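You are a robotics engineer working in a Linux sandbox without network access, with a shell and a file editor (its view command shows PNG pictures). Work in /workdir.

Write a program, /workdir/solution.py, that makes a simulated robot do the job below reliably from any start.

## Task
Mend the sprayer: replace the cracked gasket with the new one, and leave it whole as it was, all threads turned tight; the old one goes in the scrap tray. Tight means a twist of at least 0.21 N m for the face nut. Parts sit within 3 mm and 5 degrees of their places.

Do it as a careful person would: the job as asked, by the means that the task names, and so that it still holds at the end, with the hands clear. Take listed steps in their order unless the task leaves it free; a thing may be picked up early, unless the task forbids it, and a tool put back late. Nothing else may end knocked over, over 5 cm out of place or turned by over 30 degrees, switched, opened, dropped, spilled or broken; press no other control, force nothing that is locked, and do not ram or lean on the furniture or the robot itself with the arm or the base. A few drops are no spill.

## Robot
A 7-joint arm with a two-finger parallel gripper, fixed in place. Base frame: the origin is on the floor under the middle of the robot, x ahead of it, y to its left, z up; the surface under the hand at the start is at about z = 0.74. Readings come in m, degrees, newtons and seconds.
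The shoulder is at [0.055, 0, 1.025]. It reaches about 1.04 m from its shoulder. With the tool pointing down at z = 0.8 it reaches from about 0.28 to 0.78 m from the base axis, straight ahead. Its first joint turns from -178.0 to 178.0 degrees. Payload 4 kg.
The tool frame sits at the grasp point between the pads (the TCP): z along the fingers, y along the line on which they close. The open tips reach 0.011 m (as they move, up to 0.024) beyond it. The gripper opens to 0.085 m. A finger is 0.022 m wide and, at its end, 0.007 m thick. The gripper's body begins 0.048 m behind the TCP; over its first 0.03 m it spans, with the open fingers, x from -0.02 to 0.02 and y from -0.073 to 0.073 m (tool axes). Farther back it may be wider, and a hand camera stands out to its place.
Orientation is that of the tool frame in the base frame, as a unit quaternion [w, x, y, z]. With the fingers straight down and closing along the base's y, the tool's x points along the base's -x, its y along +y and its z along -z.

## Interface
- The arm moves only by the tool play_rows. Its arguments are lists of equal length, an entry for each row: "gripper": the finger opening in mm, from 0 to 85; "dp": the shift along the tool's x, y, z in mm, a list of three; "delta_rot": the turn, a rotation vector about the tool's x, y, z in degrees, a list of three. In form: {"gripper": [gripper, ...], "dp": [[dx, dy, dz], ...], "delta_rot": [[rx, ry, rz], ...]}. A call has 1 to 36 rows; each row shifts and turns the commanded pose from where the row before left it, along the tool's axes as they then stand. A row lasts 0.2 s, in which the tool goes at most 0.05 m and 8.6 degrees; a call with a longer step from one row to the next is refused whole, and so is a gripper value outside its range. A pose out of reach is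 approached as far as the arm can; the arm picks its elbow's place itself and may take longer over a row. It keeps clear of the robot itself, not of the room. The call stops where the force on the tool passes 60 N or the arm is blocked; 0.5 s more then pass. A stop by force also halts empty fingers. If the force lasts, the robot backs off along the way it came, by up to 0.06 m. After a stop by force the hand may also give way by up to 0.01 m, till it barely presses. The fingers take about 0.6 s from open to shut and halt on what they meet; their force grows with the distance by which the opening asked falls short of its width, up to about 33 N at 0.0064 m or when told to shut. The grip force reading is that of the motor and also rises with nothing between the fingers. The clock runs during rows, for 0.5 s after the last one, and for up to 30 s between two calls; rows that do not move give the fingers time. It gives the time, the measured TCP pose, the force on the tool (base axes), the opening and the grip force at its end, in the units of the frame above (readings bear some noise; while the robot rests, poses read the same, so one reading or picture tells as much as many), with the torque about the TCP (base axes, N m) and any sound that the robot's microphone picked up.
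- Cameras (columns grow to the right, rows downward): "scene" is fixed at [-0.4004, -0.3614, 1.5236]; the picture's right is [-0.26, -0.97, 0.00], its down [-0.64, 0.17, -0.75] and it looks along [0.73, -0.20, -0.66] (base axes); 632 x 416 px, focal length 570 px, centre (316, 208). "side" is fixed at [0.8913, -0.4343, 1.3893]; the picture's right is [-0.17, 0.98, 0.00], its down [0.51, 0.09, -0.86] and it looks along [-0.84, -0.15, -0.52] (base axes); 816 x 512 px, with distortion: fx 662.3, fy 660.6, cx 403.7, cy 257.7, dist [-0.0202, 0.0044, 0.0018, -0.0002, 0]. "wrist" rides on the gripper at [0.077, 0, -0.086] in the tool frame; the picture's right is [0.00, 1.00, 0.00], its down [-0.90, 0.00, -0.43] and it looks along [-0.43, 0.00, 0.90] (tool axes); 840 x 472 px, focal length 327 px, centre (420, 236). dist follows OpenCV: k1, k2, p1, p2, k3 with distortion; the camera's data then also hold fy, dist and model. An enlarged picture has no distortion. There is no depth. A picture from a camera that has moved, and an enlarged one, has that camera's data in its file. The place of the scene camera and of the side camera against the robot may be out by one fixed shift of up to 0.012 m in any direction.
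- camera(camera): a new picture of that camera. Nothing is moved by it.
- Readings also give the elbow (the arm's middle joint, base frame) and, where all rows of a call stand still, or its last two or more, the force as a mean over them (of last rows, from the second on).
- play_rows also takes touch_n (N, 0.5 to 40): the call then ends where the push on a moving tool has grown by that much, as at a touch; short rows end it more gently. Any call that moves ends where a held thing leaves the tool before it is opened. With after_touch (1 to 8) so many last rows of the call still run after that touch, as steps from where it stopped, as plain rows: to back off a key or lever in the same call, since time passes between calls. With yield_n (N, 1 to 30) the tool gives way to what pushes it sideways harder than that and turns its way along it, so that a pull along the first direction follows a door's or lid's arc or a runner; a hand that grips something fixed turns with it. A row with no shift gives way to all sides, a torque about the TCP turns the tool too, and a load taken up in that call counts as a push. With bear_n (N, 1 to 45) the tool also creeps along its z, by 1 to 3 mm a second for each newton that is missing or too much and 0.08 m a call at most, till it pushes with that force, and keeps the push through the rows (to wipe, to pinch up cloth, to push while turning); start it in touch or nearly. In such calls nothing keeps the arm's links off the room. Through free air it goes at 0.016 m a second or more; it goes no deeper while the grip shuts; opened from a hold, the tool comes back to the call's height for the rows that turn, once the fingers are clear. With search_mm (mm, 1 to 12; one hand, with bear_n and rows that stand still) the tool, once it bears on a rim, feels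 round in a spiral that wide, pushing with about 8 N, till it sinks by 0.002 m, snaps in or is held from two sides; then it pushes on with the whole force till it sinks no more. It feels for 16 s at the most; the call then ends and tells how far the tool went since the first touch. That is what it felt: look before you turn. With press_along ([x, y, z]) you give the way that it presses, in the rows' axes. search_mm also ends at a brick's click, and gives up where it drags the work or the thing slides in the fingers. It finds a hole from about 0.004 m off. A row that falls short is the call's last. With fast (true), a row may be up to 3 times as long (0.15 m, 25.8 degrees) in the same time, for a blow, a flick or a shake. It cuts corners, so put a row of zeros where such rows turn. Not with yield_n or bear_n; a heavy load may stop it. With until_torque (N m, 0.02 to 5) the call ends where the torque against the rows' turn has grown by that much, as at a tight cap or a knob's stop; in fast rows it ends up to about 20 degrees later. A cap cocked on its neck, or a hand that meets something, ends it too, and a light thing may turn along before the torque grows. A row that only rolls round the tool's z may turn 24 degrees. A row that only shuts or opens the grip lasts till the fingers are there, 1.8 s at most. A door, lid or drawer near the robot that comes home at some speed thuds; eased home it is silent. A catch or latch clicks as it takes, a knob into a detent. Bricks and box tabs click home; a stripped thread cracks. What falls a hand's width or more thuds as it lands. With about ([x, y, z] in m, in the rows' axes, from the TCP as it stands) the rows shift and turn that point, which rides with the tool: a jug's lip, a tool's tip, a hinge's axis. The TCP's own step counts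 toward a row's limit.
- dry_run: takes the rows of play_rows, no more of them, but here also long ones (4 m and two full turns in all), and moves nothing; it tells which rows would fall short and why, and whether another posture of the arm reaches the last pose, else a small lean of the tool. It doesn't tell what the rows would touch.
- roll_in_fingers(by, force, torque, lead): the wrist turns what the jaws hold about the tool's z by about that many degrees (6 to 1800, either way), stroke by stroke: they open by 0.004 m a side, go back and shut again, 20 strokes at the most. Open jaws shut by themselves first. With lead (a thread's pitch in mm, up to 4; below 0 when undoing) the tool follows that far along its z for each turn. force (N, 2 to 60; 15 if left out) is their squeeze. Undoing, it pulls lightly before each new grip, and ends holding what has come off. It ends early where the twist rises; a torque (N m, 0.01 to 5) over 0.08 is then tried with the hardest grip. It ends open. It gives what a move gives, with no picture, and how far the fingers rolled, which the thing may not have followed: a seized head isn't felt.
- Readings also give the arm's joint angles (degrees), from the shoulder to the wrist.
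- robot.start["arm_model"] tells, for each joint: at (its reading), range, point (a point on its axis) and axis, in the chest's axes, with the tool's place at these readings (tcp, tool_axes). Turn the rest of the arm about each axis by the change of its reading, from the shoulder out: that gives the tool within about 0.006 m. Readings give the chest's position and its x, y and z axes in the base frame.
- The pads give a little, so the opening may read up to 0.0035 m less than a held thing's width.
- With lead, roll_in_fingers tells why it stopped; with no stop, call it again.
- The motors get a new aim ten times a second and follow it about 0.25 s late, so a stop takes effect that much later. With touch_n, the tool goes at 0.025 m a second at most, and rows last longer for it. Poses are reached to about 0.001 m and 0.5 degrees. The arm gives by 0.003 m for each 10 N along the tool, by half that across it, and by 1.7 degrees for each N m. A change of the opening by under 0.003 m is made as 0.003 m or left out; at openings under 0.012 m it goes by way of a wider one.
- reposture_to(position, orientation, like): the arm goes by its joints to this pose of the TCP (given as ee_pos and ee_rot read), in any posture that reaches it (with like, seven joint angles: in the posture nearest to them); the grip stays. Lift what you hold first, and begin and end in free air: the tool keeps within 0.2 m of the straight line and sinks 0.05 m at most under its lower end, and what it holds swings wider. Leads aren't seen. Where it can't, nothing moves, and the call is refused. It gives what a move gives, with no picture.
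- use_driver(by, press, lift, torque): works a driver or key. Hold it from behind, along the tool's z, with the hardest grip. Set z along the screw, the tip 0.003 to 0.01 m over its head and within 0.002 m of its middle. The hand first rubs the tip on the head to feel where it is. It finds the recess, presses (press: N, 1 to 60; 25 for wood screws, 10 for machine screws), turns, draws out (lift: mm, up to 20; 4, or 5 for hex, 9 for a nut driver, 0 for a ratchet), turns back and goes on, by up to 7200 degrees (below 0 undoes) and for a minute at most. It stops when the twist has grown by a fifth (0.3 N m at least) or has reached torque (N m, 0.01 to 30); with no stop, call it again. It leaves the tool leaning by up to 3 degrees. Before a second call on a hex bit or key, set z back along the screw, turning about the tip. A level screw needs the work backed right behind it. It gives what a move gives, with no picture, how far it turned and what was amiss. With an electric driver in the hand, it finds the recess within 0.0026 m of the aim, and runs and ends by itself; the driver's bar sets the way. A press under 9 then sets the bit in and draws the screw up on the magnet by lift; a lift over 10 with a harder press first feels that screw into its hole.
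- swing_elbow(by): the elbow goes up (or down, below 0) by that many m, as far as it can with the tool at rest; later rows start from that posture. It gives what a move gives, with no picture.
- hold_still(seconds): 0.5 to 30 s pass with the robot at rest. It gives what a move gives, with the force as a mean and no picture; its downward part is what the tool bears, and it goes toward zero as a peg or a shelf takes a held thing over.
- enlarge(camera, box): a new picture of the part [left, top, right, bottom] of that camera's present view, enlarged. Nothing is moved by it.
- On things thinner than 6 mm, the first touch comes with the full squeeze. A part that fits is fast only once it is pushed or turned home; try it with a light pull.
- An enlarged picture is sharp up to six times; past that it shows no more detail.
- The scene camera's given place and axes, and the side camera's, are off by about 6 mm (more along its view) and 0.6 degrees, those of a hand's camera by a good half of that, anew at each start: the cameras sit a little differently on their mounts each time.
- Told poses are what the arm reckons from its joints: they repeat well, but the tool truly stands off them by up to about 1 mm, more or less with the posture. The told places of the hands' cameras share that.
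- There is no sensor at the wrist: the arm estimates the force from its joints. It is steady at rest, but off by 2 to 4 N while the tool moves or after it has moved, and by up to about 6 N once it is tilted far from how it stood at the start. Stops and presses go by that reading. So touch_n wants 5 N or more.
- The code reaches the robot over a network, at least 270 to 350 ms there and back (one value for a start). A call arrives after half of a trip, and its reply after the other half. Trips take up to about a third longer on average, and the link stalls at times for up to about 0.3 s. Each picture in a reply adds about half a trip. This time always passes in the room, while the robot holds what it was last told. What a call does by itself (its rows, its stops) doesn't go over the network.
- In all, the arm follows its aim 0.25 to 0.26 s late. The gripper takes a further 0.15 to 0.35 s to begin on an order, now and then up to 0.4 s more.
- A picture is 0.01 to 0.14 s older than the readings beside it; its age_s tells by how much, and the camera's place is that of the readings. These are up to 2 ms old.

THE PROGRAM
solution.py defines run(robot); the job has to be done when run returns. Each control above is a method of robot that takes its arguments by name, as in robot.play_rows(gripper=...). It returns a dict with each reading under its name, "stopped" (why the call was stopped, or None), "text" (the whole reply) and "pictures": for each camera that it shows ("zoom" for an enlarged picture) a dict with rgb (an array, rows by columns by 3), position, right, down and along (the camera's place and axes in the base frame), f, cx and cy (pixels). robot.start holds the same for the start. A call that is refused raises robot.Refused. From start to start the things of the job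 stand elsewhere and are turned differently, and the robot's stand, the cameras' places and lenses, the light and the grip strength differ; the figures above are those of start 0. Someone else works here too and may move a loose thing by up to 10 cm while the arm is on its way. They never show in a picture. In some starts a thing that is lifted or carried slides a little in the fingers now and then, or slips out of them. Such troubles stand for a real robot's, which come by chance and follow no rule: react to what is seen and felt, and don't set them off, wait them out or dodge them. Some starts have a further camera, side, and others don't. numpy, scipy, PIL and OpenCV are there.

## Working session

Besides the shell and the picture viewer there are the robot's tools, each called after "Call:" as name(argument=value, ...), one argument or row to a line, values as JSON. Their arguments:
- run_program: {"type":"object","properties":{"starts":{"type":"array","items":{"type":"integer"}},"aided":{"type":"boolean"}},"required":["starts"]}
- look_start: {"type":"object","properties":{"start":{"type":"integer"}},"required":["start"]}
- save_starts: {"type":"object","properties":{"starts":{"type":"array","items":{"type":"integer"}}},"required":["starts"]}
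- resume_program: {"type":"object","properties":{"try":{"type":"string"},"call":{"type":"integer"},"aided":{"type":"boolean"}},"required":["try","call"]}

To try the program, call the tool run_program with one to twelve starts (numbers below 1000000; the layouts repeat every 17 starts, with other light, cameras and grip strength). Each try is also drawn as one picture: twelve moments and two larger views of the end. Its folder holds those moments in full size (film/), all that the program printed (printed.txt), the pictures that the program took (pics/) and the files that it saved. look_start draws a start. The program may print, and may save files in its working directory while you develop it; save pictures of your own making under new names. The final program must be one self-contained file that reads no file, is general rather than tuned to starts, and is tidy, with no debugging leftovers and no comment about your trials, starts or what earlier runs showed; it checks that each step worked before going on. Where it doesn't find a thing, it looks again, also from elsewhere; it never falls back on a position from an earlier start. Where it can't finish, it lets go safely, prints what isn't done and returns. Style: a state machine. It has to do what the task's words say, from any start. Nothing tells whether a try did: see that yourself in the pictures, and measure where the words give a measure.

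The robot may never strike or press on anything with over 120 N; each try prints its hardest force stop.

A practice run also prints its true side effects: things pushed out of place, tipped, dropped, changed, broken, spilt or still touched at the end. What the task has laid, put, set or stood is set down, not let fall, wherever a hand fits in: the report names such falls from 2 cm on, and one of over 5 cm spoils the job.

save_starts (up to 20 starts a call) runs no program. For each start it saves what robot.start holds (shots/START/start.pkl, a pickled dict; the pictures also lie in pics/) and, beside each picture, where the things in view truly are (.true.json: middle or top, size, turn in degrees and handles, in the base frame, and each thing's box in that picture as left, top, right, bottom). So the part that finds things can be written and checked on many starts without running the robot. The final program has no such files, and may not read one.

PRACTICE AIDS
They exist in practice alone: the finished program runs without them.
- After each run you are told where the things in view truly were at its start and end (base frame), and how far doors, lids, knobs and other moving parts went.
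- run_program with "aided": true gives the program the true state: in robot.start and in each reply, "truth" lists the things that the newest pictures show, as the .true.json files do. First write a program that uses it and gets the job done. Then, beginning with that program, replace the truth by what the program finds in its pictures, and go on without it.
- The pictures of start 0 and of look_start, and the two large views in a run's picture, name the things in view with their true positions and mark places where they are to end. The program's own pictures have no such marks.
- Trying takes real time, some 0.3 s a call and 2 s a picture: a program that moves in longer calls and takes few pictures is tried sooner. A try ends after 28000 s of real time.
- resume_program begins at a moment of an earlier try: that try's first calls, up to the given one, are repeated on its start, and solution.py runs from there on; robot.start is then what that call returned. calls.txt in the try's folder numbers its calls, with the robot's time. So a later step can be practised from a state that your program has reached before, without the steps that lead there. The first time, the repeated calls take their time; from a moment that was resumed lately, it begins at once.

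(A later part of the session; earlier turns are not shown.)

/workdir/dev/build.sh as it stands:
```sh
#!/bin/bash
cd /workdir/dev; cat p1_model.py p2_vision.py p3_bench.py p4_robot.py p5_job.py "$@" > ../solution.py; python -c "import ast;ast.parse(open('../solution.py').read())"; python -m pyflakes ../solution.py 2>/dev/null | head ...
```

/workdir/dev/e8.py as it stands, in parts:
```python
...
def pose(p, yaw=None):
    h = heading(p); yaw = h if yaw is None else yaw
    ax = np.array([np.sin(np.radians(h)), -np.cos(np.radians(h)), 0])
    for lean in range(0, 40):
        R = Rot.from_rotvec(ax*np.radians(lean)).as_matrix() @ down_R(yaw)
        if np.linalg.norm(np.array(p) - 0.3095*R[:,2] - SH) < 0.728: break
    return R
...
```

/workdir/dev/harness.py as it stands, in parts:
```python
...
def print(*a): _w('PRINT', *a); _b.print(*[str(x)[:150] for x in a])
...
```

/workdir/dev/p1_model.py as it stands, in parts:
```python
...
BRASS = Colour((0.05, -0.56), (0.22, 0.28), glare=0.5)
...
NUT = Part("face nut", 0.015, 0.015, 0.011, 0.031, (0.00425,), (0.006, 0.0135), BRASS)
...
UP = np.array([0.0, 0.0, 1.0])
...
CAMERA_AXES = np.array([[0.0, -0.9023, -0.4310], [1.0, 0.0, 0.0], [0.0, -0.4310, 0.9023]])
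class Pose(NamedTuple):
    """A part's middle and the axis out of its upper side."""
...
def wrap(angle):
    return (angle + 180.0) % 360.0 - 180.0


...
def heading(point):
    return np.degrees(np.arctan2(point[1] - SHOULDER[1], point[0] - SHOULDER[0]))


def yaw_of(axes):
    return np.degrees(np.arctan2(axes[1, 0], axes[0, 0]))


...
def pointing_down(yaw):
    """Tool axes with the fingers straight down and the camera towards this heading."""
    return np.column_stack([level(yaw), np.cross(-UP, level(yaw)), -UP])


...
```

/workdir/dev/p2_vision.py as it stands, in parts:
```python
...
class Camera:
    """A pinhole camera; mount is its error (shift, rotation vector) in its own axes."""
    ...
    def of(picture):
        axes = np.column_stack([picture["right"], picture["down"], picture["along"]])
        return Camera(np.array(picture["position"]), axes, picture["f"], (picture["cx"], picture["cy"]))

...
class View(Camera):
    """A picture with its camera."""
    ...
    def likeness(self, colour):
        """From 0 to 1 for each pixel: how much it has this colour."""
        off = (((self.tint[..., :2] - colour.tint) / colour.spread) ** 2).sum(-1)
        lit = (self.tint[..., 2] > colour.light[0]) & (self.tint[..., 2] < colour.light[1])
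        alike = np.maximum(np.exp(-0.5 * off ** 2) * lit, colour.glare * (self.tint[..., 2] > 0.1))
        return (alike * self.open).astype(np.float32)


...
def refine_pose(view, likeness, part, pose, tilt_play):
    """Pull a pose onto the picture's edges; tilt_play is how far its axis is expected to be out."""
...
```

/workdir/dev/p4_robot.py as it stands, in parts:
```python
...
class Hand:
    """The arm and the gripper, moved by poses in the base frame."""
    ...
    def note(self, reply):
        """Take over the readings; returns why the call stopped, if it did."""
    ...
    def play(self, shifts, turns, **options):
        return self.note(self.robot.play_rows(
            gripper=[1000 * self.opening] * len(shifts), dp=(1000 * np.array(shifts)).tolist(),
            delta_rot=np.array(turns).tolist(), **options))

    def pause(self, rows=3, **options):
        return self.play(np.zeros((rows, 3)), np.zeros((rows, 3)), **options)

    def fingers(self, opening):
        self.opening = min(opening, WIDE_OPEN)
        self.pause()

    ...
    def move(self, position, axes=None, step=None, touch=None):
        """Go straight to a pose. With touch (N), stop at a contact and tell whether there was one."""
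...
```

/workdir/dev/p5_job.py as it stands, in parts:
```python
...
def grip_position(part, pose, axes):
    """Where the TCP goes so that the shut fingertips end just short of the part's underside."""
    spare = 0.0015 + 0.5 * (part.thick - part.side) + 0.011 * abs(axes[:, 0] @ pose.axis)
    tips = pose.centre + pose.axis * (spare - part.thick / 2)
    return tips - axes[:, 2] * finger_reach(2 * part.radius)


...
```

View /workdir/runs/010_start0/film.png

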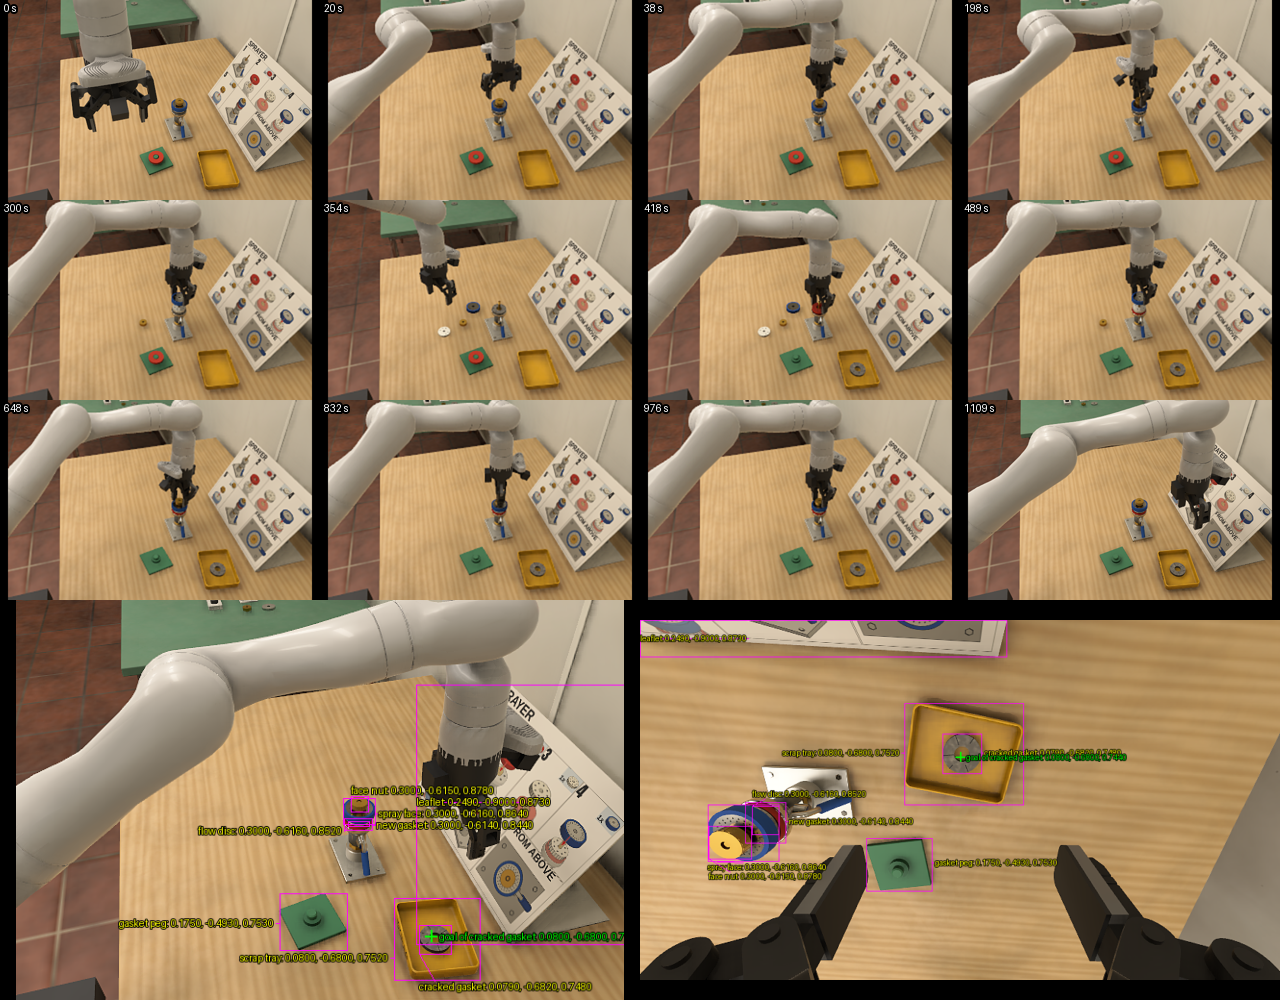

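```bash
cd /workdir && grep -v "#" runs/010_start0/log.txt | grep -v reached | cut -c1-150; grep reached runs/010_start0/log.txt | python -c "
import sys,re,numpy as np
a=np.array([[float(x) for x in re.findall(r'-?\d+\.\d+',l)][1:] for l in sys.stdin]); print(len(a),a.mean(0).round(2),a.std(0).round(2))"
```

```text
    0.0 STATE survey 
    4.5       fit spray face ok e0.80 c0.97 t0.5 [299.6, -616.7, 871.9] err [-0.4, -1.7, 7.9] tt 0   0.4s
    4.5 STATE calibrate 
   10.3       fit face nut ok e0.97 c0.94 t0.4 [296.4, -617.2, 885.6] err [-3.6, -2.2, 7.6] tt 0  seat [-4.8, 2.4, 7.1] 0.2s
   14.0       fit face nut ok e0.98 c1.00 t0.2 [301.7, -619.9, 885.5] err [1.7, -4.9, 7.5] tt 0  seat [0.5, -0.4, 7.0] 0.2s
   17.7       fit face nut ok e0.97 c0.99 t0.5 [305.4, -615.4, 885.7] err [5.4, -0.4, 7.7] tt 0  seat [4.3, 4.1, 7.2] 0.2s
   19.5       fit face nut ok e0.96 c0.98 t0.4 [305.4, -615.0, 885.7] err [5.4, -0.0, 7.7] tt 0  seat [4.2, 4.5, 7.2] 0.2s
   25.2       fit face nut ok e0.99 c0.69 t0.2 [296.4, -617.1, 885.9] err [-3.6, -2.1, 7.9] tt 0  seat [-4.8, 2.4, 7.4] 0.2s
   28.9       fit face nut ok e1.00 c0.99 t0.2 [301.9, -619.8, 885.7] err [1.9, -4.8, 7.7] tt 0  seat [0.7, -0.3, 7.2] 0.2s
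   28.9       mount [-0.1, 0.6, 8.5] [-0.17 -0.21 -0.12] [300.8, -615.4, 878.5] rms 0.36
   37.5       mount [-0.1, 0.2, 9.2] [-0.17 -0.22 -0.12] [300.8, -615.4, 877.7] rms 0.36
   41.5 STATE next 
   41.5 STATE find face nut
   44.1       fit face nut ok e0.99 c0.99 t0.3 [300.9, -615.2, 877.8] err [0.9, -0.2, -0.2] tt 0  seat [0.1, 0.2, 0.2] 0.1s
   44.1 STATE unscrew face nut
  267.6 STATE carry face nut
  267.6       fit face nut ok e0.96 c0.99 t1.5 [300.8, -615.8, 898.3] err [0.8, -0.8, -0.7] tt 2 tool [-0.2, -0.2, 19.7] seat [0.1, -0.4, 20.7] 0.1s
  267.6 STATE park face nut
  277.7       fit face nut ok e1.00 c1.00 t0.3 [360.7, -488.9, 781.3] err [0.7, 0.1, -0.7] tt 0 tool [-0.2, -0.2, 19.7]  0.1s
  286.6       fit face nut ok e0.99 c1.00 t0.2 [360.6, -488.7, 746.8] err [0.6, -0.7, -0.2] tt 0   0.1s
  286.6 STATE next face nut
  286.6 STATE find spray face
  290.8       fit spray face ok e0.93 c0.99 t0.2 [300.7, -615.0, 862.8] err [0.7, -0.0, -1.2] tt 0  seat [-0.0, 0.3, -0.4] 0.1s
  290.8 STATE pick spray face
  299.7 STATE carry spray face
  299.7       fit spray face ok e0.97 c0.96 t0.1 [301.0, -614.7, 892.8] err [1.0, 0.3, -1.2] tt 0 tool [-1.0, -0.2, 13.5] seat [0.2, 0.6, 29.6] 0.1s
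  299.7 STATE park spray face
  303.5 STATE park spray face
  309.6       fit spray face ok e0.99 c0.97 t0.1 [438.9, -547.9, 780.8] err [-0.1, 0.1, -1.2] tt 0 tool [-1.0, -0.2, 13.5]  0.1s
  319.0       fit spray face ok e1.00 c0.99 t0.0 [439.5, -549.5, 746.0] err [0.5, -0.5, -1.0] tt 0   0.1s
  319.0 STATE next spray face
  319.0 STATE find flow disc
  322.8       fit flow disc ok e0.93 c0.90 t0.2 [301.0, -615.0, 851.4] err [1.0, -0.0, -0.6] tt 0  seat [0.3, 0.3, -0.3] 0.1s
  322.8 STATE pick flow disc
  332.1 STATE carry flow disc
  332.1       fit flow disc ok e0.85 c1.00 t0.2 [301.5, -614.5, 891.3] err [0.5, -0.5, -0.7] tt 0 tool [-1.2, -0.2, 17.8] seat [0.7, 0.9, 39.7] 0.1s
  332.1 STATE park flow disc
  336.0 STATE park flow disc
  343.0       fit flow disc ok e0.93 c1.00 t0.2 [336.7, -408.1, 777.7] err [-0.3, -0.1, -1.3] tt 0 tool [-1.2, -0.2, 17.8]  0.1s
  351.7       fit flow disc ok e0.99 c1.00 t0.2 [337.2, -408.0, 743.2] err [0.2, -0.0, -0.8] tt 0   0.1s
  351.7 STATE next flow disc
  351.7 STATE find cracked gasket
  356.8       fit cracked gasket ok e0.95 c0.92 t0.1 [301.0, -615.1, 843.0] err [1.0, -0.1, -1.0] tt 0  seat [0.3, 0.3, -0.2] 0.1s
  356.8 STATE pick cracked gasket
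  367.3 STATE carry cracked gasket
  367.3       fit cracked gasket ok e0.90 c1.00 t0.5 [301.5, -614.4, 890.3] err [0.5, -0.4, -0.7] tt 0 tool [-0.5, -0.2, 17.0] seat [0.8, 1.0, 47.2] 0
  367.3 STATE scrap cracked gasket
  375.9       fit cracked gasket ok e0.93 c1.00 t0.3 [79.9, -681.6, 782.6] err [0.9, 0.4, -0.4] tt 0 tool [-0.6, -0.2, 17.1]  0.1s
  384.8       fit cracked gasket ok e0.99 c1.00 t0.1 [80.2, -682.5, 746.9] err [1.2, -0.5, -1.1] tt 0   0.1s
  384.8 STATE next cracked gasket
  384.8 STATE find new gasket
  389.9       fit new gasket ok e1.00 c1.00 t0.5 [175.0, -493.6, 759.3] err [1.0, -0.6, -0.7] tt 0   0.1s
  389.9 STATE pick new gasket
  393.5       fit new gasket ok e1.00 c1.00 t0.3 [175.1, -493.5, 759.5] err [1.1, -0.5, -0.5] tt 0   0.1s
  401.9 STATE carry new gasket
  401.9       fit new gasket ok e0.98 c1.00 t1.1 [175.8, -492.9, 785.1] err [0.8, 0.1, -0.9] tt 1 tool [-0.4, -0.2, 17.1]  0.1s
  401.9 STATE fit new gasket
  407.8       fit new gasket ok e0.88 c1.00 t0.1 [302.2, -615.9, 904.7] err [1.2, 0.1, -1.3] tt 0 tool [-0.6, -0.2, 17.3] seat [1.4, -0.6, 61.5] 0.1s
  409.6       fit new gasket ok e0.88 c1.00 t0.5 [300.3, -615.4, 892.3] err [0.3, -0.4, -0.7] tt 0 tool [-0.5, -0.1, 17.2] seat [-0.4, 0.0, 49.1] 0.1s
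  411.2       fit new gasket ok e0.92 c1.00 t0.1 [300.6, -615.3, 891.9] err [0.6, -0.3, -1.1] tt 0 tool [-0.5, -0.1, 17.2] seat [-0.2, 0.1, 48.7] 0.1s
  429.5 STATE find new gasket
  431.2       fit new gasket ok e0.93 c0.92 t0.0 [300.6, -614.6, 842.9] err [0.6, -0.6, -1.1] tt 0  seat [-0.1, 0.8, -0.3] 0.1s
  431.2 STATE next new gasket
  431.2 STATE find flow disc
  434.6       fit flow disc ok e0.99 c1.00 t0.2 [336.9, -408.2, 743.1] err [-0.1, -0.2, -0.9] tt 0   0.1s
  434.6 STATE pick flow disc
  438.4       fit flow disc ok e0.99 c1.00 t0.2 [337.1, -408.2, 743.3] err [0.1, -0.2, -0.7] tt 0   0.1s
  446.3 STATE carry flow disc
  446.3       fit flow disc ok e0.98 c1.00 t0.3 [337.5, -407.4, 768.6] err [0.5, 0.6, -0.4] tt 0 tool [-1.5, -0.2, 18.0]  0.1s
  446.3 STATE fit flow disc
  452.6       fit flow disc ok e0.88 c1.00 t0.2 [301.9, -615.6, 904.9] err [0.9, 0.4, -1.1] tt 0 tool [-1.4, -0.2, 17.9] seat [1.1, -0.2, 53.2] 0.1s
  454.4       fit flow disc ok e0.89 c1.00 t0.3 [300.1, -615.0, 892.8] err [0.1, -0.0, -1.2] tt 0 tool [-1.3, -0.2, 17.8] seat [-0.6, 0.3, 41.2] 0.1s
  456.0       fit flow disc ok e0.89 c1.00 t0.5 [300.9, -615.5, 892.1] err [0.9, -0.5, -0.9] tt 1 tool [-1.3, -0.2, 17.9] seat [0.1, -0.1, 40.4] 0.1s
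  464.0 STATE find flow disc
  465.7       fit flow disc ok e0.94 c0.88 t0.5 [300.4, -615.6, 851.4] err [0.4, 0.4, -0.6] tt 0  seat [-0.4, -0.3, -0.3] 0.1s
  465.7 STATE next flow disc
  465.7 STATE find spray face
  469.0       fit spray face ok e1.00 c0.98 t0.1 [439.6, -550.0, 745.9] err [0.6, -1.0, -1.1] tt 0   0.1s
  469.0 STATE pick spray face
  472.3       fit spray face ok e1.00 c0.99 t0.0 [439.7, -549.5, 746.0] err [0.7, -0.5, -1.0] tt 0   0.1s
  480.9 STATE carry spray face
  480.9       fit spray face ok e0.99 c0.98 t0.2 [439.5, -549.4, 771.0] err [0.5, -0.4, -1.0] tt 0 tool [-1.8, -0.2, 13.3]  0.1s
  480.9 STATE fit spray face
  487.2       fit spray face ok e0.95 c0.96 t0.4 [301.7, -615.9, 908.0] err [0.7, 0.1, -1.0] tt 0 tool [-1.9, -0.2, 13.4] seat [0.9, -0.6, 44.9] 0.1s
  488.8       fit spray face ok e0.96 c0.96 t0.3 [301.4, -615.3, 895.1] err [0.4, -0.3, -0.9] tt 0 tool [-1.8, -0.2, 13.4] seat [0.6, 0.0, 31.9] 0.1s
  490.4       fit spray face ok e0.95 c0.96 t0.3 [300.6, -615.3, 894.9] err [0.6, -0.3, -1.1] tt 0 tool [-1.8, -0.2, 13.4] seat [-0.2, 0.1, 31.8] 0.1s
  498.1 STATE find spray face
  499.4       fit spray face ok e0.95 c0.99 t0.2 [300.3, -616.1, 862.8] err [0.3, -0.1, -1.2] tt 0  seat [-0.4, -0.7, -0.4] 0.1s
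  499.4 STATE next spray face
  499.4 STATE find face nut
  501.6       fit face nut ok e0.97 c0.50 t0.4 [360.5, -488.9, 746.9] err [0.5, -0.9, -0.1] tt 0   0.1s
  501.6 STATE pick face nut
  504.8       fit face nut ok e0.99 c1.00 t0.3 [360.5, -488.7, 746.7] err [0.5, -0.7, -0.3] tt 0   0.1s
  512.6 STATE carry face nut
  512.6       fit face nut ok e0.99 c1.00 t0.4 [360.7, -488.4, 771.3] err [0.7, -0.4, -0.7] tt 0 tool [-0.5, -0.2, 19.3]  0.1s
  512.6 STATE fit face nut
  517.5       fit face nut ok e0.98 c1.00 t0.1 [301.5, -615.8, 907.3] err [0.5, 0.2, -0.7] tt 0 tool [-0.4, -0.2, 19.2] seat [0.8, -0.4, 29.6] 0.1s
  519.2       fit face nut ok e0.93 c0.99 t0.0 [300.6, -616.2, 896.3] err [0.6, -0.2, -0.7] tt 0 tool [-0.3, -0.2, 19.1] seat [-0.2, -0.8, 18.7] 0.1s
  520.9       fit face nut ok e0.94 c0.99 t0.0 [300.8, -615.1, 896.3] err [0.8, -0.1, -0.7] tt 0 tool [-0.4, -0.2, 19.2] seat [0.0, 0.3, 18.7] 0.1s
  523.8 STATE screw face nut
  715.0       fit face nut ok e0.98 c0.98 t0.4 [300.7, -615.4, 878.1] err [0.7, -0.4, 0.1] tt 0  seat [-0.1, -0.1, 0.4] 0.1s
  715.0 STATE find face nut
  717.2       fit face nut ok e0.99 c0.98 t0.3 [300.8, -615.5, 878.0] err [0.8, -0.5, 0.0] tt 0  seat [0.0, -0.1, 0.4] 0.1s
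  717.2 STATE next face nut
  717.2 STATE tighten face nut
  776.5 STATE next face nut
  776.5 STATE tighten face nut
  836.1 STATE next face nut
  836.1 STATE tighten face nut
  898.5 STATE next face nut
  898.5 STATE tighten face nut
  957.2 STATE next face nut
  957.2 STATE tighten face nut
 1005.4 STATE next face nut
 1005.4 STATE tighten face nut
 1064.3 STATE next face nut
 1064.3 STATE tighten face nut
 1096.4 PRINT TIGHTEN: the nut bears 0.36 N m
 1097.8 STATE next face nut
 1097.8 STATE inspect face nut
 1099.3       fit face nut ok e0.99 c1.00 t0.2 [300.7, -615.5, 877.8] err [0.7, -0.5, -0.2] tt 0  seat [-0.0, -0.1, 0.2] 0.1s
 1101.0       fit spray face ok e0.74 c0.90 t0.1 [300.4, -615.7, 863.1] err [0.4, 0.3, -0.9] tt 0  seat [-0.4, -0.3, -0.1] 0.4s
 1104.1       fit cracked gasket ok e1.00 c1.00 t0.1 [79.9, -682.5, 746.9] err [0.9, -0.5, -1.1] tt 0   0.1s
 1108.6 PRINT Done: the sprayer is mended.
54 [ 0.27 -0.11 -0.19 -0.57  0.45  0.19] [0.52 0.48 0.87 0.29 0.24 0.35]
```

```bash
cd /workdir && L=runs/010_start0/log.txt; awk '$1>=28.9 && $1<=60' $L | grep -v enlarge | cut -c1-210; echo; awk '$1>=411 && $1<=430' $L | cut -c1-400; echo; awk '$1>=520 && $1<=780' $L | cut -c1-260; echo;  awk '$1>=1075 && $1<=1098' $L | cut -c1-200
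```

```text
   28.9    #14 play 11  [300.1, -619.5, 925.2] j7 1.4 F [-0.3, 0.6, -2.5] Mz 0.25 gap 85.2 
   28.9       reached [-0.3, -0.4, 0.0] reading [-0.8, 0.4, 0.2]
   28.9       fit face nut ok e1.00 c0.99 t0.2 [301.9, -619.8, 885.7] err [1.9, -4.8, 7.7] tt 0  seat [0.7, -0.3, 7.2] 0.2s
   28.9       mount [-0.1, 0.6, 8.5] [-0.17 -0.21 -0.12] [300.8, -615.4, 878.5] rms 0.36
   31.9    #16 play 3  [300.4, -619.3, 925.3] j7 1.2 F [0.3, 0.2, -2.8] Mz 0.25 gap 0.0 
   33.0    #17 play 1  [301.2, -615.1, 921.3] j7 1.1 F [0.9, 1.1, 0.0] Mz 0.19 gap 0.0 
   35.8    #18 play 16 {'touch_n': 6} [301.1, -615.1, 909.4] j7 1.1 F [2.9, 0.3, 0.4] Mz 0.27 gap 0.0 stopped in row 10: TOUCH
   37.5    #20 play 1  [301.2, -615.8, 924.3] j7 1.1 F [3.3, 0.9, 1.3] Mz 0.15 gap 0.0 
   37.5       mount [-0.1, 0.2, 9.2] [-0.17 -0.22 -0.12] [300.8, -615.4, 877.7] rms 0.36
   39.9    #21 play 3  [301.4, -615.8, 924.4] j7 1.1 F [3.3, 0.9, 1.2] Mz 0.16 gap 85.2 
   41.5    #22 play 4  [278.9, -559.7, 1039.3] j7 1.2 F [0.5, 1.2, 1.2] Mz 0.14 gap 85.2 
   41.5    #23 camera 
   41.5       reached [0.8, -0.6, -0.2] reading [-0.4, 0.6, 0.3]
   41.5 STATE next 
   41.5 STATE find face nut
   44.1    #24 play 4  [299.8, -614.2, 924.1] j7 1.4 F [1.5, -0.7, 0.8] Mz 0.01 gap 85.2 
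   44.1       reached [-0.6, 0.3, -0.6] reading [-0.3, 0.8, 0.5]
   44.1       fit face nut ok e0.99 c0.99 t0.3 [300.9, -615.2, 877.8] err [0.9, -0.2, -0.2] tt 0  seat [0.1, 0.2, 0.2] 0.1s
   44.1 STATE unscrew face nut
   46.3    #26 play 1  [300.5, -614.6, 928.3] j7 1.4 F [1.0, -0.4, -0.1] Mz 0.02 gap 46.4 
   48.7    #27 play 8 {'touch_n': 8} [300.4, -615.6, 896.1] j7 1.5 F [0.9, -0.2, -0.2] Mz 0.18 gap 46.4 
   50.5    #28 play 3  [300.6, -615.8, 897.5] j7 1.1 F [1.2, 0.2, 1.0] Mz 0.13 gap 28.1 

  411.2    #117 play 1  [300.2, -615.2, 909.2] j7 4.9 F [1.5, 1.5, 1.0] Mz 0.16 gap 52.0 
  411.2    #118 enlarge [303, 187, 538, 422]
  411.2       reached [-0.1, 0.1, -0.3] reading [-0.8, 0.4, 0.1]
  411.2       fit new gasket ok e0.92 c1.00 t0.1 [300.6, -615.3, 891.9] err [0.6, -0.3, -1.1] tt 0 tool [-0.5, -0.1, 17.2] seat [-0.2, 0.1, 48.7] 0.1s
  417.7    #119 play 26 {'touch_n': 6} [301.0, -614.8, 866.4] j7 5.3 F [0.2, 0.8, 0.9] Mz 0.3 gap 52.0 stopped in row 25: TOUCH
  427.3    #120 play 8 {'bear_n': 8, 'search_mm': 3, 'press_along': [-0.004076908597951935, -0.02383269456425536, 0.999707648008202]} [300.3, -613.7, 860.7] j7 6.3 F [1.7, 1.4, 0.1] Mz 0.2 gap 52.0 the tool went since the first touch: [-0.0005, 0.0015, -0.0001] / stopped in row 8: it sank and bears again, or is held from two sides; the commanded pose is now the measured one
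  429.5    #121 play 3  [300.4, -613.7, 860.7] j7 6.3 F [2.1, 1.8, 0.0] Mz 0.18 gap 65.5 
  429.5 STATE find new gasket

  520.9    #184 play 1  [300.2, -614.7, 915.1] j7 5.3 F [0.9, 0.1, 0.6] Mz 0.08 gap 27.6 
  520.9    #185 enlarge [304, 185, 536, 417]
  520.9       reached [0.0, 0.2, 0.7] reading [-0.5, 0.6, -0.4]
  520.9       fit face nut ok e0.94 c0.99 t0.0 [300.8, -615.1, 896.3] err [0.8, -0.1, -0.7] tt 0 tool [-0.4, -0.2, 19.2] seat [0.0, 0.3, 18.7] 0.1s
  523.8    #186 play 8 {'touch_n': 6} [300.0, -614.8, 904.3] j7 5.4 F [2.6, 2.2, 1.4] Mz 0.31 gap 27.6 stopped in row 7: TOUCH
  523.8 STATE screw face nut
  587.6    #187 roll 0 {'by': 1080, 'lead': np.float64(1.25), 'force': 25, 'torque': 0.35} [300.0, -616.1, 902.0] j7 -156.0 F [0.8, 0.0, 0.0] Mz 0.23 gap 42.0 fingers rolled: 890.0 / strokes: 6
  648.2    #188 roll 0 {'by': 1080, 'lead': np.float64(1.25), 'force': 25, 'torque': 0.35} [299.9, -615.0, 900.2] j7 -156.6 F [-0.5, 0.6, 0.1] Mz -0.04 gap 42.0 fingers rolled: 720.0 / strokes: 5
  711.4    #189 roll 0 {'by': 1080, 'lead': np.float64(1.25), 'force': 25, 'torque': 0.35} [300.5, -615.6, 899.3] j7 11.4 F [1.6, 1.3, -0.9] Mz 0.09 gap 42.0 fingers rolled: 540.0 / strokes: 6 / stopped: the twist at the wrist rose to the torque asked for
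  713.3    #190 play 3  [300.5, -615.6, 899.3] j7 11.4 F [1.6, 1.4, -0.9] Mz 0.09 gap 45.1 
  715.0    #191 play 2  [300.9, -615.2, 923.8] j7 3.4 F [0.6, 0.6, -2.6] Mz -0.23 gap 60.0 
  715.0    #192 enlarge [311, 160, 530, 379]
  715.0       reached [0.5, -0.3, -0.5] reading [-0.4, 0.5, 0.2]
  715.0       fit face nut ok e0.98 c0.98 t0.4 [300.7, -615.4, 878.1] err [0.7, -0.4, 0.1] tt 0  seat [-0.1, -0.1, 0.4] 0.1s
  715.0 STATE find face nut
  717.2    #193 play 1  [299.8, -615.2, 924.6] j7 3.6 F [0.9, -0.6, -2.0] Mz -0.11 gap 85.2 
  717.2    #194 enlarge [310, 158, 528, 376]
  717.2       reached [-0.4, -0.2, 0.4] reading [-0.6, 0.3, 0.0]
  717.2       fit face nut ok e0.99 c0.98 t0.3 [300.8, -615.5, 878.0] err [0.8, -0.5, 0.0] tt 0  seat [0.0, -0.1, 0.4] 0.1s
  717.2 STATE next face nut
  717.2 STATE tighten face nut
  719.4    #195 play 1  [300.5, -614.8, 926.9] j7 3.3 F [1.2, -1.1, -1.9] Mz 0.02 gap 46.0 
  721.8    #196 play 8 {'touch_n': 8} [300.6, -615.4, 896.9] j7 3.5 F [0.2, 0.1, 0.1] Mz 0.28 gap 46.0 
  723.7    #197 play 3  [300.4, -615.7, 897.3] j7 3.6 F [-0.2, 0.0, 0.2] Mz 0.3 gap 29.3 
  725.0    #198 play 36 {'until_torque': 0.35} [300.4, -615.6, 897.3] j7 3.6 F [-0.7, 0.0, -0.3] Mz 0.38 gap 29.3 stopped in row 3: the torque grew by the amount asked; the commanded pose is now the measured one
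  726.4    #199 play 3  [300.4, -615.6, 897.3] j7 3.7 F [-0.5, 0.3, 0.3] Mz 0.24 gap 29.3 
  728.3    #200 play 3  [300.4, -615.6, 897.3] j7 3.7 F [-0.3, 0.1, -0.3] Mz 0.19 gap 43.9 
  730.1    #201 play 3  [300.4, -615.6, 897.4] j7 3.8 F [0.0, -0.2, -0.3] Mz 0.37 gap 29.3 
  731.3    #202 play 36 {'until_torque': 0.35} [300.4, -615.6, 897.4] j7 3.7 F [-0.4, -0.6, 0.1] Mz 0.25 gap 29.3 stopped in row 2: the torque grew by the amount asked; the commanded pose is now the measured one
  732.8    #203 play 3  [300.4, -615.6, 897.3] j7 3.9 F [0.1, -0.8, 0.0] Mz 0.46 gap 29.3 
  734.7    #204 play 3  [300.4, -615.6, 897.4] j7 3.9 F [-0.3, -0.4, 0.1] Mz 0.24 gap 43.9 
  736.5    #205 play 3  [300.4, -615.6, 897.4] j7 4.0 F [-0.5, 0.0, 0.8] Mz 0.16 gap 29.3 
  737.9    #206 play 36 {'until_torque': 0.35} [300.4, -615.6, 897.4] j7 3.5 F [0.3, -1.4, 0.6] Mz 0.3 gap 29.3 stopped in row 3: the torque grew by the amount asked; the commanded pose is now the measured one
  739.3    #207 play 3  [300.5, -615.6, 897.4] j7 3.7 F [-0.2, -1.2, 0.6] Mz 0.29 gap 29.3 
  741.2    #208 play 3  [300.4, -615.6, 897.4] j7 3.7 F [0.1, -1.2, 0.7] Mz 0.21 gap 43.9 
  743.2    #209 play 3  [300.5, -615.6, 897.4] j7 3.8 F [0.3, -1.5, 0.7] Mz 0.39 gap 29.3 
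  744.5    #210 play 36 {'until_torque': 0.35} [300.5, -615.6, 897.4] j7 3.8 F [-0.7, -1.1, -0.1] Mz 0.27 gap 29.3 stopped in row 3: the torque grew by the amount asked; the commanded pose is now the measured one
  745.9    #211 play 3  [300.5, -615.6, 897.4] j7 3.9 F [-0.3, -1.2, -0.1] Mz 0.45 gap 29.3 
  747.8    #212 play 3  [300.5, -615.6, 897.4] j7 4.0 F [-0.7, -0.8, -0.1] Mz 0.26 gap 43.9 
  749.7    #213 play 3  [300.5, -615.6, 897.4] j7 4.1 F [-1.0, -0.6, 0.4] Mz 0.21 gap 29.3 
  760.2    #214 play 36 {'until_torque': 0.35} [300.1, -615.7, 897.4] j7 -22.9 F [3.4, -0.4, 1.3] Mz 0.21 gap 28.8 
  761.6    #215 play 3  [300.1, -615.7, 897.4] j7 -23.1 F [3.2, 0.7, 1.7] Mz 0.09 gap 28.8 
  763.5    #216 play 3  [300.1, -615.7, 897.3] j7 -23.1 F [3.0, 0.0, 1.2] Mz 0.15 gap 43.9 
  765.8    #217 play 3  [300.1, -615.6, 897.3] j7 -23.2 F [2.8, 0.1, 1.3] Mz -0.02 gap 28.8 
  769.6    #218 play 36 {'until_torque': 0.35} [300.0, -615.9, 897.3] j7 -30.3 F [1.0, -1.4, 0.3] Mz 0.11 gap 27.6 stopped in row 12: the torque grew by the amount asked; the commanded pose is now the measured one
  771.0    #219 play 3  [300.0, -615.9, 897.3] j7 -30.3 F [0.1, -0.2, 0.9] Mz 0.15 gap 27.6 
  772.8    #220 play 3  [300.0, -615.9, 897.4] j7 -30.3 F [0.5, -1.2, 0.2] Mz 0.13 gap 43.9 
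  774.6    #221 play 3  [300.0, -615.9, 897.3] j7 -30.3 F [0.7, -0.8, 1.4] Mz 0.02 gap 27.6 
  776.5    #222 play 3  [300.0, -615.9, 897.4] j7 -30.3 F [0.6, -1.2, 0.1] Mz 0.12 gap 43.9 
  776.5 STATE next face nut
  776.5 STATE tighten face nut
  778.0    #223 play 1  [300.0, -615.5, 924.5] j7 -30.7 F [1.6, 1.6, 0.4] Mz 0.12 gap 47.3 
  779.8    #224 play 5  [300.4, -615.8, 926.4] j7 3.7 F [0.6, 1.9, -1.4] Mz 0.03 gap 46.8 

 1075.0    #372 play 3  [300.3, -615.3, 896.5] j7 4.5 F [1.2, -2.1, 0.3] Mz 0.3 gap 28.3 
 1076.8    #373 play 3  [300.3, -615.3, 896.5] j7 4.5 F [1.5, -2.5, -0.5] Mz 0.26 gap 44.9 
 1078.7    #374 play 3  [300.3, -615.3, 896.6] j7 4.6 F [1.4, -2.2, 0.4] Mz 0.28 gap 28.3 
 1079.9    #375 play 36 {'until_torque': 0.35} [300.3, -615.3, 896.5] j7 4.8 F [1.7, -2.4, -0.6] Mz 0.45 gap 28.3 stopped in row 2: the torque grew by the amount asked; the commanded pose is now the m
 1081.3    #376 play 3  [300.3, -615.4, 896.5] j7 4.9 F [1.2, -1.9, 0.0] Mz 0.36 gap 28.3 
 1083.2    #377 play 3  [300.3, -615.3, 896.6] j7 4.5 F [1.2, -2.1, -0.6] Mz 0.29 gap 44.9 
 1085.2    #378 play 3  [300.3, -615.4, 896.6] j7 4.6 F [1.3, -2.4, -0.6] Mz 0.47 gap 28.3 
 1086.5    #379 play 36 {'until_torque': 0.35} [300.4, -615.4, 896.6] j7 4.5 F [1.3, -2.0, -0.1] Mz 0.49 gap 28.3 stopped in row 3: the torque grew by the amount asked; the commanded pose is now the m
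 1088.0    #380 play 3  [300.4, -615.4, 896.6] j7 4.6 F [1.1, -1.6, -0.2] Mz 0.46 gap 28.3 
 1089.8    #381 play 3  [300.4, -615.4, 896.6] j7 4.7 F [1.4, -1.8, -0.3] Mz 0.33 gap 43.7 
 1091.8    #382 play 3  [300.4, -615.4, 896.7] j7 4.9 F [1.1, -1.5, 0.5] Mz 0.38 gap 28.3 
 1093.1    #383 play 36 {'until_torque': 0.35} [300.4, -615.4, 896.7] j7 4.9 F [1.3, -1.5, -0.2] Mz 0.37 gap 28.3 stopped in row 2: the torque grew by the amount asked; the commanded pose is now the m
 1094.6    #384 play 3  [300.4, -615.4, 896.7] j7 5.1 F [1.5, -1.9, -0.4] Mz 0.62 gap 28.3 
 1096.4    #385 play 3  [300.4, -615.4, 896.7] j7 4.8 F [1.4, -1.2, -1.3] Mz 0.26 gap 44.4 
 1096.4 PRINT TIGHTEN: the nut bears 0.36 N m
 1097.8    #386 play 3  [300.4, -615.4, 896.7] j7 4.8 F [1.4, -1.2, -1.4] Mz 0.26 gap 44.4 
 1097.8 STATE next face nut
 1097.8 STATE inspect face nut
```

```bash
cd /workdir/dev && sed -n '24,27p;192,196p' ../runs/010_start0/calls.txt | cut -c1-150; cat > x1.py <<'E'

def run(robot):
    log = open('log.txt','w')
    def w(*a): log.write(' '.join(str(x) for x in a)+'\n'); log.flush()
    robot.start = robot.hold_still(seconds=0.5)
    h = Hand(robot); stem = np.array([0.3008,-0.6154,0.8778])
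    def nut():
        r = robot.enlarge(camera='wrist', box=[300,180,540,420]); p = r['pictures']['zoom']
        return [t['yaw'] for t in r['truth'] if t['name']=='face nut'], round(yaw_of(Camera.of(p).axes@CAMERA_AXES.T),2)
    def mz(n=8):
        v=[]
        for _ in range(n): h.pause(2); v.append(h.twist)
        return '%.2f sd %.2f'%(np.mean(v),np.std(v))
    r = robot.hold_still(seconds=2); w(r['text']); w([k for k in r])
    w([robot.hold_still(seconds=3)['moment'][2] for _ in range(6)])
    h.opening=0.046; axes=pointing_down(heading(stem)); pos=grip_position(NUT,Pose(stem,UP),axes)
    h.move(pos+0.03*UP,axes); h.move(pos,axes,step=0.004)
    gaps=[]
    for t in (0,15,30):
        h.move(pos,pointing_down(heading(stem)+t)); h.fingers(0); gaps.append(h.gap); h.fingers(0.04)
    w(gaps); t=15*int(np.argmin(gaps)); h.move(pos,pointing_down(heading(stem)+t))
    for sign,steps_ in SCHEDULE:
        w('open',mz(),nut()); h.fingers(0); w('shut',mz(),h.gap,nut())
        for i in range(steps_):
            h.play(np.zeros((2,3)),[[0,0,sign*0.5]]*2); w(' turn',sign*(i+1),mz(6),h.gap,nut())
        h.fingers(0.04)
    w('open',mz(),nut())
SCHEDULE=[(1,8),(1,5),(-1,14),(1,14)]
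E
./build.sh x1.py
```

```text
24 44.1 s play_rows
25 44.5 s enlarge
26 46.3 s play_rows
27 48.7 s play_rows
192 715.4 s enlarge
193 717.2 s play_rows
194 717.5 s enlarge
195 719.4 s play_rows
196 721.8 s play_rows
1235 ../solution.py
```

Call:
resume_program(
  try="010_start0",
  call=194,
  aided=true,
)

```text
start 0: the program ran to its end; ended at 1250 s after 437 calls; force stops 0; side effects: none; picture: runs/011_start0/film.png
truly, at the start (base frame, m): new gasket middle [0.174, -0.493, 0.76], turned -171.0 degrees; flow disc middle [0.3, -0.615, 0.852], turned -180.0 degrees; spray face middle [0.3, -0.615, 0.864], turned -180.0 degrees; face nut middle [0.3, -0.615, 0.878], turned -180.0 degrees; cracked gasket middle [0.3, -0.615, 0.844], turned -180.0 degrees; scrap top [0.08, -0.679, 0.744], turned 171.0 degrees
truly, at the end (base frame, m): new gasket middle [0.3, -0.614, 0.844], turned -162.0 degrees; flow disc middle [0.3, -0.616, 0.852], turned -180.0 degrees; spray face middle [0.3, -0.616, 0.864], turned -179.0 degrees; face nut middle [0.3, -0.615, 0.878], turned -172.0 degrees; cracked gasket middle [0.079, -0.682, 0.748], turned 161.0 degrees; scrap top [0.08, -0.68, 0.744], turned 171.0 degrees; gasket peg middle [0.175, -0.493, 0.753], turned -171.0 degrees; scrap tray middle [0.08, -0.68, 0.752], turned 171.0 degrees; leaflet middle [0.249, -0.9, 0.873], turned 179.0 degrees
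```

Call:
resume_program(
  try="010_start0",
  call=25,
  aided=true,
)

```text
start 0: the program ran to its end; ended at 577 s after 437 calls; force stops 0; side effects: none; picture: runs/012_start0/film.png
truly, at the start (base frame, m): new gasket middle [0.174, -0.493, 0.76], turned -171.0 degrees; flow disc middle [0.3, -0.615, 0.852], turned -180.0 degrees; spray face middle [0.3, -0.615, 0.864], turned -180.0 degrees; face nut middle [0.3, -0.615, 0.878], turned -180.0 degrees; cracked gasket middle [0.3, -0.615, 0.844], turned -180.0 degrees; scrap top [0.08, -0.679, 0.744], turned 171.0 degrees
truly, at the end (base frame, m): new gasket middle [0.174, -0.493, 0.76], turned -171.0 degrees; flow disc middle [0.3, -0.615, 0.852], turned 176.0 degrees; spray face middle [0.3, -0.615, 0.864], turned 176.0 degrees; face nut middle [0.3, -0.615, 0.878], turned 167.0 degrees; cracked gasket middle [0.3, -0.615, 0.844], turned 178.0 degrees; scrap top [0.08, -0.679, 0.744], turned 171.0 degrees; gasket peg middle [0.174, -0.493, 0.753], turned -171.0 degrees; scrap tray middle [0.08, -0.679, 0.752], turned 171.0 degrees; leaflet middle [0.249, -0.9, 0.873], turned 179.0 degrees
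```

```bash
cd /workdir/runs; ls -d 01[1-9]*; cat 011*/log.txt | cut -c1-250; echo; tail -n +14 012*/log.txt | cut -c1-200
```

```text
011_start0
012_start0
clock: 721.9
ee_pos: [0.3001, -0.6151, 0.9245]
ee_rot: [-0.003, 0.828, -0.561, -0.001]
ft_force: [0.8, -0.6, -2.0]
mean force: [0.84, -0.61, -2.0]
moment: [0.08, -0.03, -0.11]
finger_gap: 0.0852
finger_force: 0.1
joint angles: [-66.4, 55.8, 8.5, 39.2, -7.3, 85.6, 3.6]
elbow: [0.195, -0.3208, 1.2611]
chest position: [-0.0001, 0.0001, 1.0249]
chest axes: [[1.0, 0.0, 0.0], [0.0, 1.0, 0.0], [0.0, 0.0, 1.0]]
['stopped', 'text', 'clock', 'ee_pos', 'ee_rot', 'ft_force', 'mean force', 'moment', 'finger_gap', 'finger_force', 'joint angles', 'elbow', 'chest position', 'chest axes', 'truth', 'pictures']
[-0.1, -0.11, -0.1, -0.1, -0.1, -0.12]
[0.0293, 0.0283, 0.03]
open 0.14 sd 0.01 ([-171.0], np.float64(-53.15))
shut -0.01 sd 0.07 0.0283 ([-170.0], np.float64(-53.46))
 turn 1 0.00 sd 0.04 0.0281 ([-169.0], np.float64(-54.54))
 turn 2 0.09 sd 0.05 0.0281 ([-169.0], np.float64(-55.2))
 turn 3 0.27 sd 0.06 0.0276 ([-169.0], np.float64(-56.21))
 turn 4 0.36 sd 0.08 0.0276 ([-169.0], np.float64(-57.03))
 turn 5 0.38 sd 0.09 0.0281 ([-169.0], np.float64(-57.84))
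 turn 6 0.41 sd 0.09 0.0281 ([-170.0], np.float64(-58.91))
 turn 7 0.42 sd 0.08 0.0281 ([-170.0], np.float64(-59.5))
 turn 8 0.44 sd 0.06 0.0281 ([-171.0], np.float64(-60.51))
open 0.10 sd 0.01 ([-171.0], np.float64(-61.16))
shut 0.38 sd 0.09 0.0281 ([-171.0], np.float64(-60.59))
 turn 1 0.42 sd 0.07 0.0281 ([-171.0], np.float64(-61.54))
 turn 2 0.37 sd 0.06 0.0283 ([-172.0], np.float64(-62.57))
 turn 3 0.43 sd 0.06 0.0283 ([-172.0], np.float64(-63.57))
 turn 4 0.40 sd 0.07 0.0283 ([-173.0], np.float64(-64.49))
 turn 5 0.36 sd 0.10 0.0283 ([-173.0], np.float64(-65.67))
open 0.14 sd 0.01 ([-173.0], np.float64(-66.17))
shut 0.47 sd 0.11 0.0283 ([-173.0], np.float64(-65.62))
 turn -1 0.45 sd 0.11 0.0283 ([-173.0], np.float64(-64.78))
 turn -2 0.23 sd 0.07 0.0281 ([-173.0], np.float64(-63.54))
 turn -3 0.28 sd 0.09 0.0281 ([-173.0], np.float64(-62.99))
 turn -4 0.14 sd 0.06 0.0281 ([-173.0], np.float64(-62.15))
 turn -5 -0.04 sd 0.07 0.0276 ([-173.0], np.float64(-61.36))
 turn -6 0.02 sd 0.10 0.0276 ([-173.0], np.float64(-60.31))
 turn -7 -0.05 sd 0.05 0.0276 ([-172.0], np.float64(-59.36))
 turn -8 -0.05 sd 0.02 0.0276 ([-171.0], np.float64(-58.44))
 turn -9 -0.07 sd 0.06 0.0276 ([-171.0], np.float64(-57.58))
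 turn -10 -0.11 sd 0.07 0.0276 ([-170.0], np.float64(-56.49))
 turn -11 -0.06 sd 0.05 0.0281 ([-169.0], np.float64(-55.63))
 turn -12 -0.13 sd 0.04 0.0281 ([-168.0], np.float64(-54.54))
 turn -13 -0.06 sd 0.05 0.0281 ([-167.0], np.float64(-53.67))
 turn -14 -0.07 sd 0.09 0.0281 ([-166.0], np.float64(-52.59))
open 0.06 sd 0.01 ([-166.0], np.float64(-52.07))
shut -0.02 sd 0.05 0.0281 ([-166.0], np.float64(-52.22))
 turn 1 0.20 sd 0.08 0.0276 ([-166.0], np.float64(-53.18))
 turn 2 0.30 sd 0.11 0.0276 ([-166.0], np.float64(-53.97))
 turn 3 0.33 sd 0.07 0.0281 ([-166.0], np.float64(-54.78))
 turn 4 0.38 sd 0.08 0.0281 ([-167.0], np.float64(-55.84))
 turn 5 0.42 sd 0.11 0.0281 ([-167.0], np.float64(-56.86))
 turn 6 0.38 sd 0.06 0.0281 ([-168.0], np.float64(-57.86))
 turn 7 0.40 sd 0.09 0.0281 ([-169.0], np.float64(-58.82))
 turn 8 0.42 sd 0.07 0.0281 ([-169.0], np.float64(-59.81))
 turn 9 0.39 sd 0.09 0.0283 ([-170.0], np.float64(-60.78))
 turn 10 0.48 sd 0.08 0.0283 ([-170.0], np.float64(-61.71))
 turn 11 0.47 sd 0.13 0.0283 ([-171.0], np.float64(-62.67))
 turn 12 0.40 sd 0.12 0.0283 ([-171.0], np.float64(-63.72))
 turn 13 0.39 sd 0.11 0.0283 ([-172.0], np.float64(-64.73))
 turn 14 0.42 sd 0.07 0.0288 ([-172.0], np.float64(-65.84))
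open 0.05 sd 0.00 ([-172.0], np.float64(-66.32))

[-0.03, -0.03, -0.03, -0.01, -0.03, -0.02]
[0.0276, 0.0295, 0.0295]
open 0.26 sd 0.01 ([180.0], np.float64(-68.26))
shut 0.39 sd 0.01 0.0276 ([180.0], np.float64(-68.19))
 turn 1 0.41 sd 0.00 0.0276 ([179.0], np.float64(-69.07))
 turn 2 0.27 sd 0.01 0.0276 ([178.0], np.float64(-70.22))
 turn 3 0.27 sd 0.01 0.0276 ([177.0], np.float64(-71.06))
 turn 4 0.27 sd 0.01 0.0276 ([176.0], np.float64(-72.16))
 turn 5 0.26 sd 0.01 0.0276 ([175.0], np.float64(-73.27))
 turn 6 0.25 sd 0.00 0.0276 ([174.0], np.float64(-74.09))
 turn 7 0.28 sd 0.01 0.0276 ([173.0], np.float64(-75.18))
 turn 8 0.31 sd 0.01 0.0276 ([172.0], np.float64(-76.28))
open 0.16 sd 0.00 ([172.0], np.float64(-76.27))
shut 0.15 sd 0.01 0.0276 ([172.0], np.float64(-76.26))
 turn 1 0.19 sd 0.01 0.0276 ([171.0], np.float64(-77.0))
 turn 2 0.20 sd 0.01 0.0276 ([170.0], np.float64(-78.01))
 turn 3 0.19 sd 0.01 0.0276 ([169.0], np.float64(-79.04))
 turn 4 0.22 sd 0.01 0.0276 ([168.0], np.float64(-79.93))
 turn 5 0.22 sd 0.01 0.0276 ([167.0], np.float64(-80.91))
open 0.16 sd 0.01 ([167.0], np.float64(-81.12))
shut 0.20 sd 0.01 0.0276 ([167.0], np.float64(-81.09))
 turn -1 0.15 sd 0.02 0.0276 ([168.0], np.float64(-80.38))
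 turn -2 0.12 sd 0.01 0.0276 ([169.0], np.float64(-79.34))
 turn -3 0.15 sd 0.01 0.0276 ([169.0], np.float64(-78.34))
 turn -4 0.11 sd 0.01 0.0276 ([170.0], np.float64(-77.41))
 turn -5 0.13 sd 0.02 0.0276 ([171.0], np.float64(-76.33))
 turn -6 0.10 sd 0.01 0.0276 ([172.0], np.float64(-75.18))
 turn -7 0.11 sd 0.01 0.0276 ([173.0], np.float64(-74.3))
 turn -8 0.03 sd 0.01 0.0276 ([174.0], np.float64(-73.4))
 turn -9 0.03 sd 0.02 0.0276 ([175.0], np.float64(-72.36))
 turn -10 0.01 sd 0.01 0.0276 ([176.0], np.float64(-71.38))
 turn -11 -0.01 sd 0.01 0.0276 ([177.0], np.float64(-70.31))
 turn -12 0.04 sd 0.01 0.0276 ([178.0], np.float64(-69.29))
 turn -13 -0.04 sd 0.01 0.0276 ([179.0], np.float64(-68.37))
 turn -14 -0.14 sd 0.01 0.0276 ([180.0], np.float64(-67.23))
open 0.02 sd 0.01 ([180.0], np.float64(-67.24))
shut 0.04 sd 0.01 0.0276 ([-180.0], np.float64(-67.27))
 turn 1 0.15 sd 0.01 0.0276 ([179.0], np.float64(-67.93))
 turn 2 0.13 sd 0.01 0.0276 ([178.0], np.float64(-69.1))
 turn 3 0.10 sd 0.01 0.0276 ([177.0], np.float64(-69.93))
 turn 4 0.16 sd 0.01 0.0276 ([176.0], np.float64(-71.14))
 turn 5 0.16 sd 0.01 0.0276 ([175.0], np.float64(-71.92))
 turn 6 0.20 sd 0.01 0.0276 ([174.0], np.float64(-73.07))
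 turn 7 0.28 sd 0.01 0.0276 ([173.0], np.float64(-74.23))
 turn 8 0.26 sd 0.01 0.0276 ([172.0], np.float64(-75.06))
 turn 9 0.29 sd 0.01 0.0276 ([171.0], np.float64(-76.19))
 turn 10 0.34 sd 0.01 0.0276 ([170.0], np.float64(-77.14))
 turn 11 0.32 sd 0.02 0.0276 ([169.0], np.float64(-78.21))
 turn 12 0.29 sd 0.01 0.0276 ([169.0], np.float64(-78.89))
 turn 13 0.24 sd 0.01 0.0276 ([168.0], np.float64(-79.94))
 turn 14 0.23 sd 0.01 0.0276 ([167.0], np.float64(-80.98))
open 0.06 sd 0.01 ([167.0], np.float64(-81.29))
```

```bash
cd /workdir/dev && cat > x1.py <<'E'

def run(robot):
    log = open('log.txt','w')
    def w(*a): log.write(' '.join(str(x) for x in a)+'\n'); log.flush()
    robot.start = robot.hold_still(seconds=0.5)
    h = Hand(robot); stem = np.array([0.3008,-0.6154,0.8778])
    mount=np.r_[np.array([-0.1,0.2,9.2])/1000,np.radians([-0.17,-0.22,-0.12])]
    def nut(fit=False):
        r = robot.enlarge(camera='wrist', box=[300,180,540,420]); p = r['pictures']['zoom']; z=None
        if fit:
            v=View(p,np.array([0.2,-0.35,5.1]),mount); q=refine_pose(v,v.likeness(BRASS),NUT,Pose(stem,UP),0.5); z=round(q.pose.centre[2]*1000,2)
        T={t['name']:t for t in r['truth']}
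        return T['face nut']['yaw'], yaw_of(Camera.of(p).axes@CAMERA_AXES.T), z, T['spray face']['yaw']
    def mz(n=5):
        v=[]
        for _ in range(n): h.pause(2); v.append(h.twist)
        return np.mean(v),np.std(v)
    h.opening=0.046; H=heading(stem); axes=pointing_down(H); pos=grip_position(NUT,Pose(stem,UP),axes)
    h.move(pos+0.03*UP,axes); h.move(pos,axes,step=0.004); ny=nut()[0]
    for i in range(22):
        yaw=H+((ny+22.5-H)%45-22.5); h.move(pos,pointing_down(yaw)); h.fingers(0); g0=h.gap
        r=robot.play_rows(gripper=[0]*20,dp=[[0,0,0]]*20,delta_rot=[[0,0,0.5]]*20); h.note(r); g1=h.gap
        extra=[l for l in r['text'].split('\n') if not l.startswith(('clock','ee_','ft_','moment','finger_','joint','elbow','chest','mean'))]
        m1=mz(); n1=nut(); h.fingers(0.046); m0=mz(1); n0=nut(True); ny=n0[0]
        w(i,'nut',n1[0],n0[0],'face',n0[3],'z',n0[2],'gap',g0,g1,'Mz %.2f (%.2f) open %.2f'%(*m1,m0[0]),'spring %.2f deg'%wrap(n1[1]-n0[1]),extra)
E
./build.sh x1.py
```

```text
1232 ../solution.py
```

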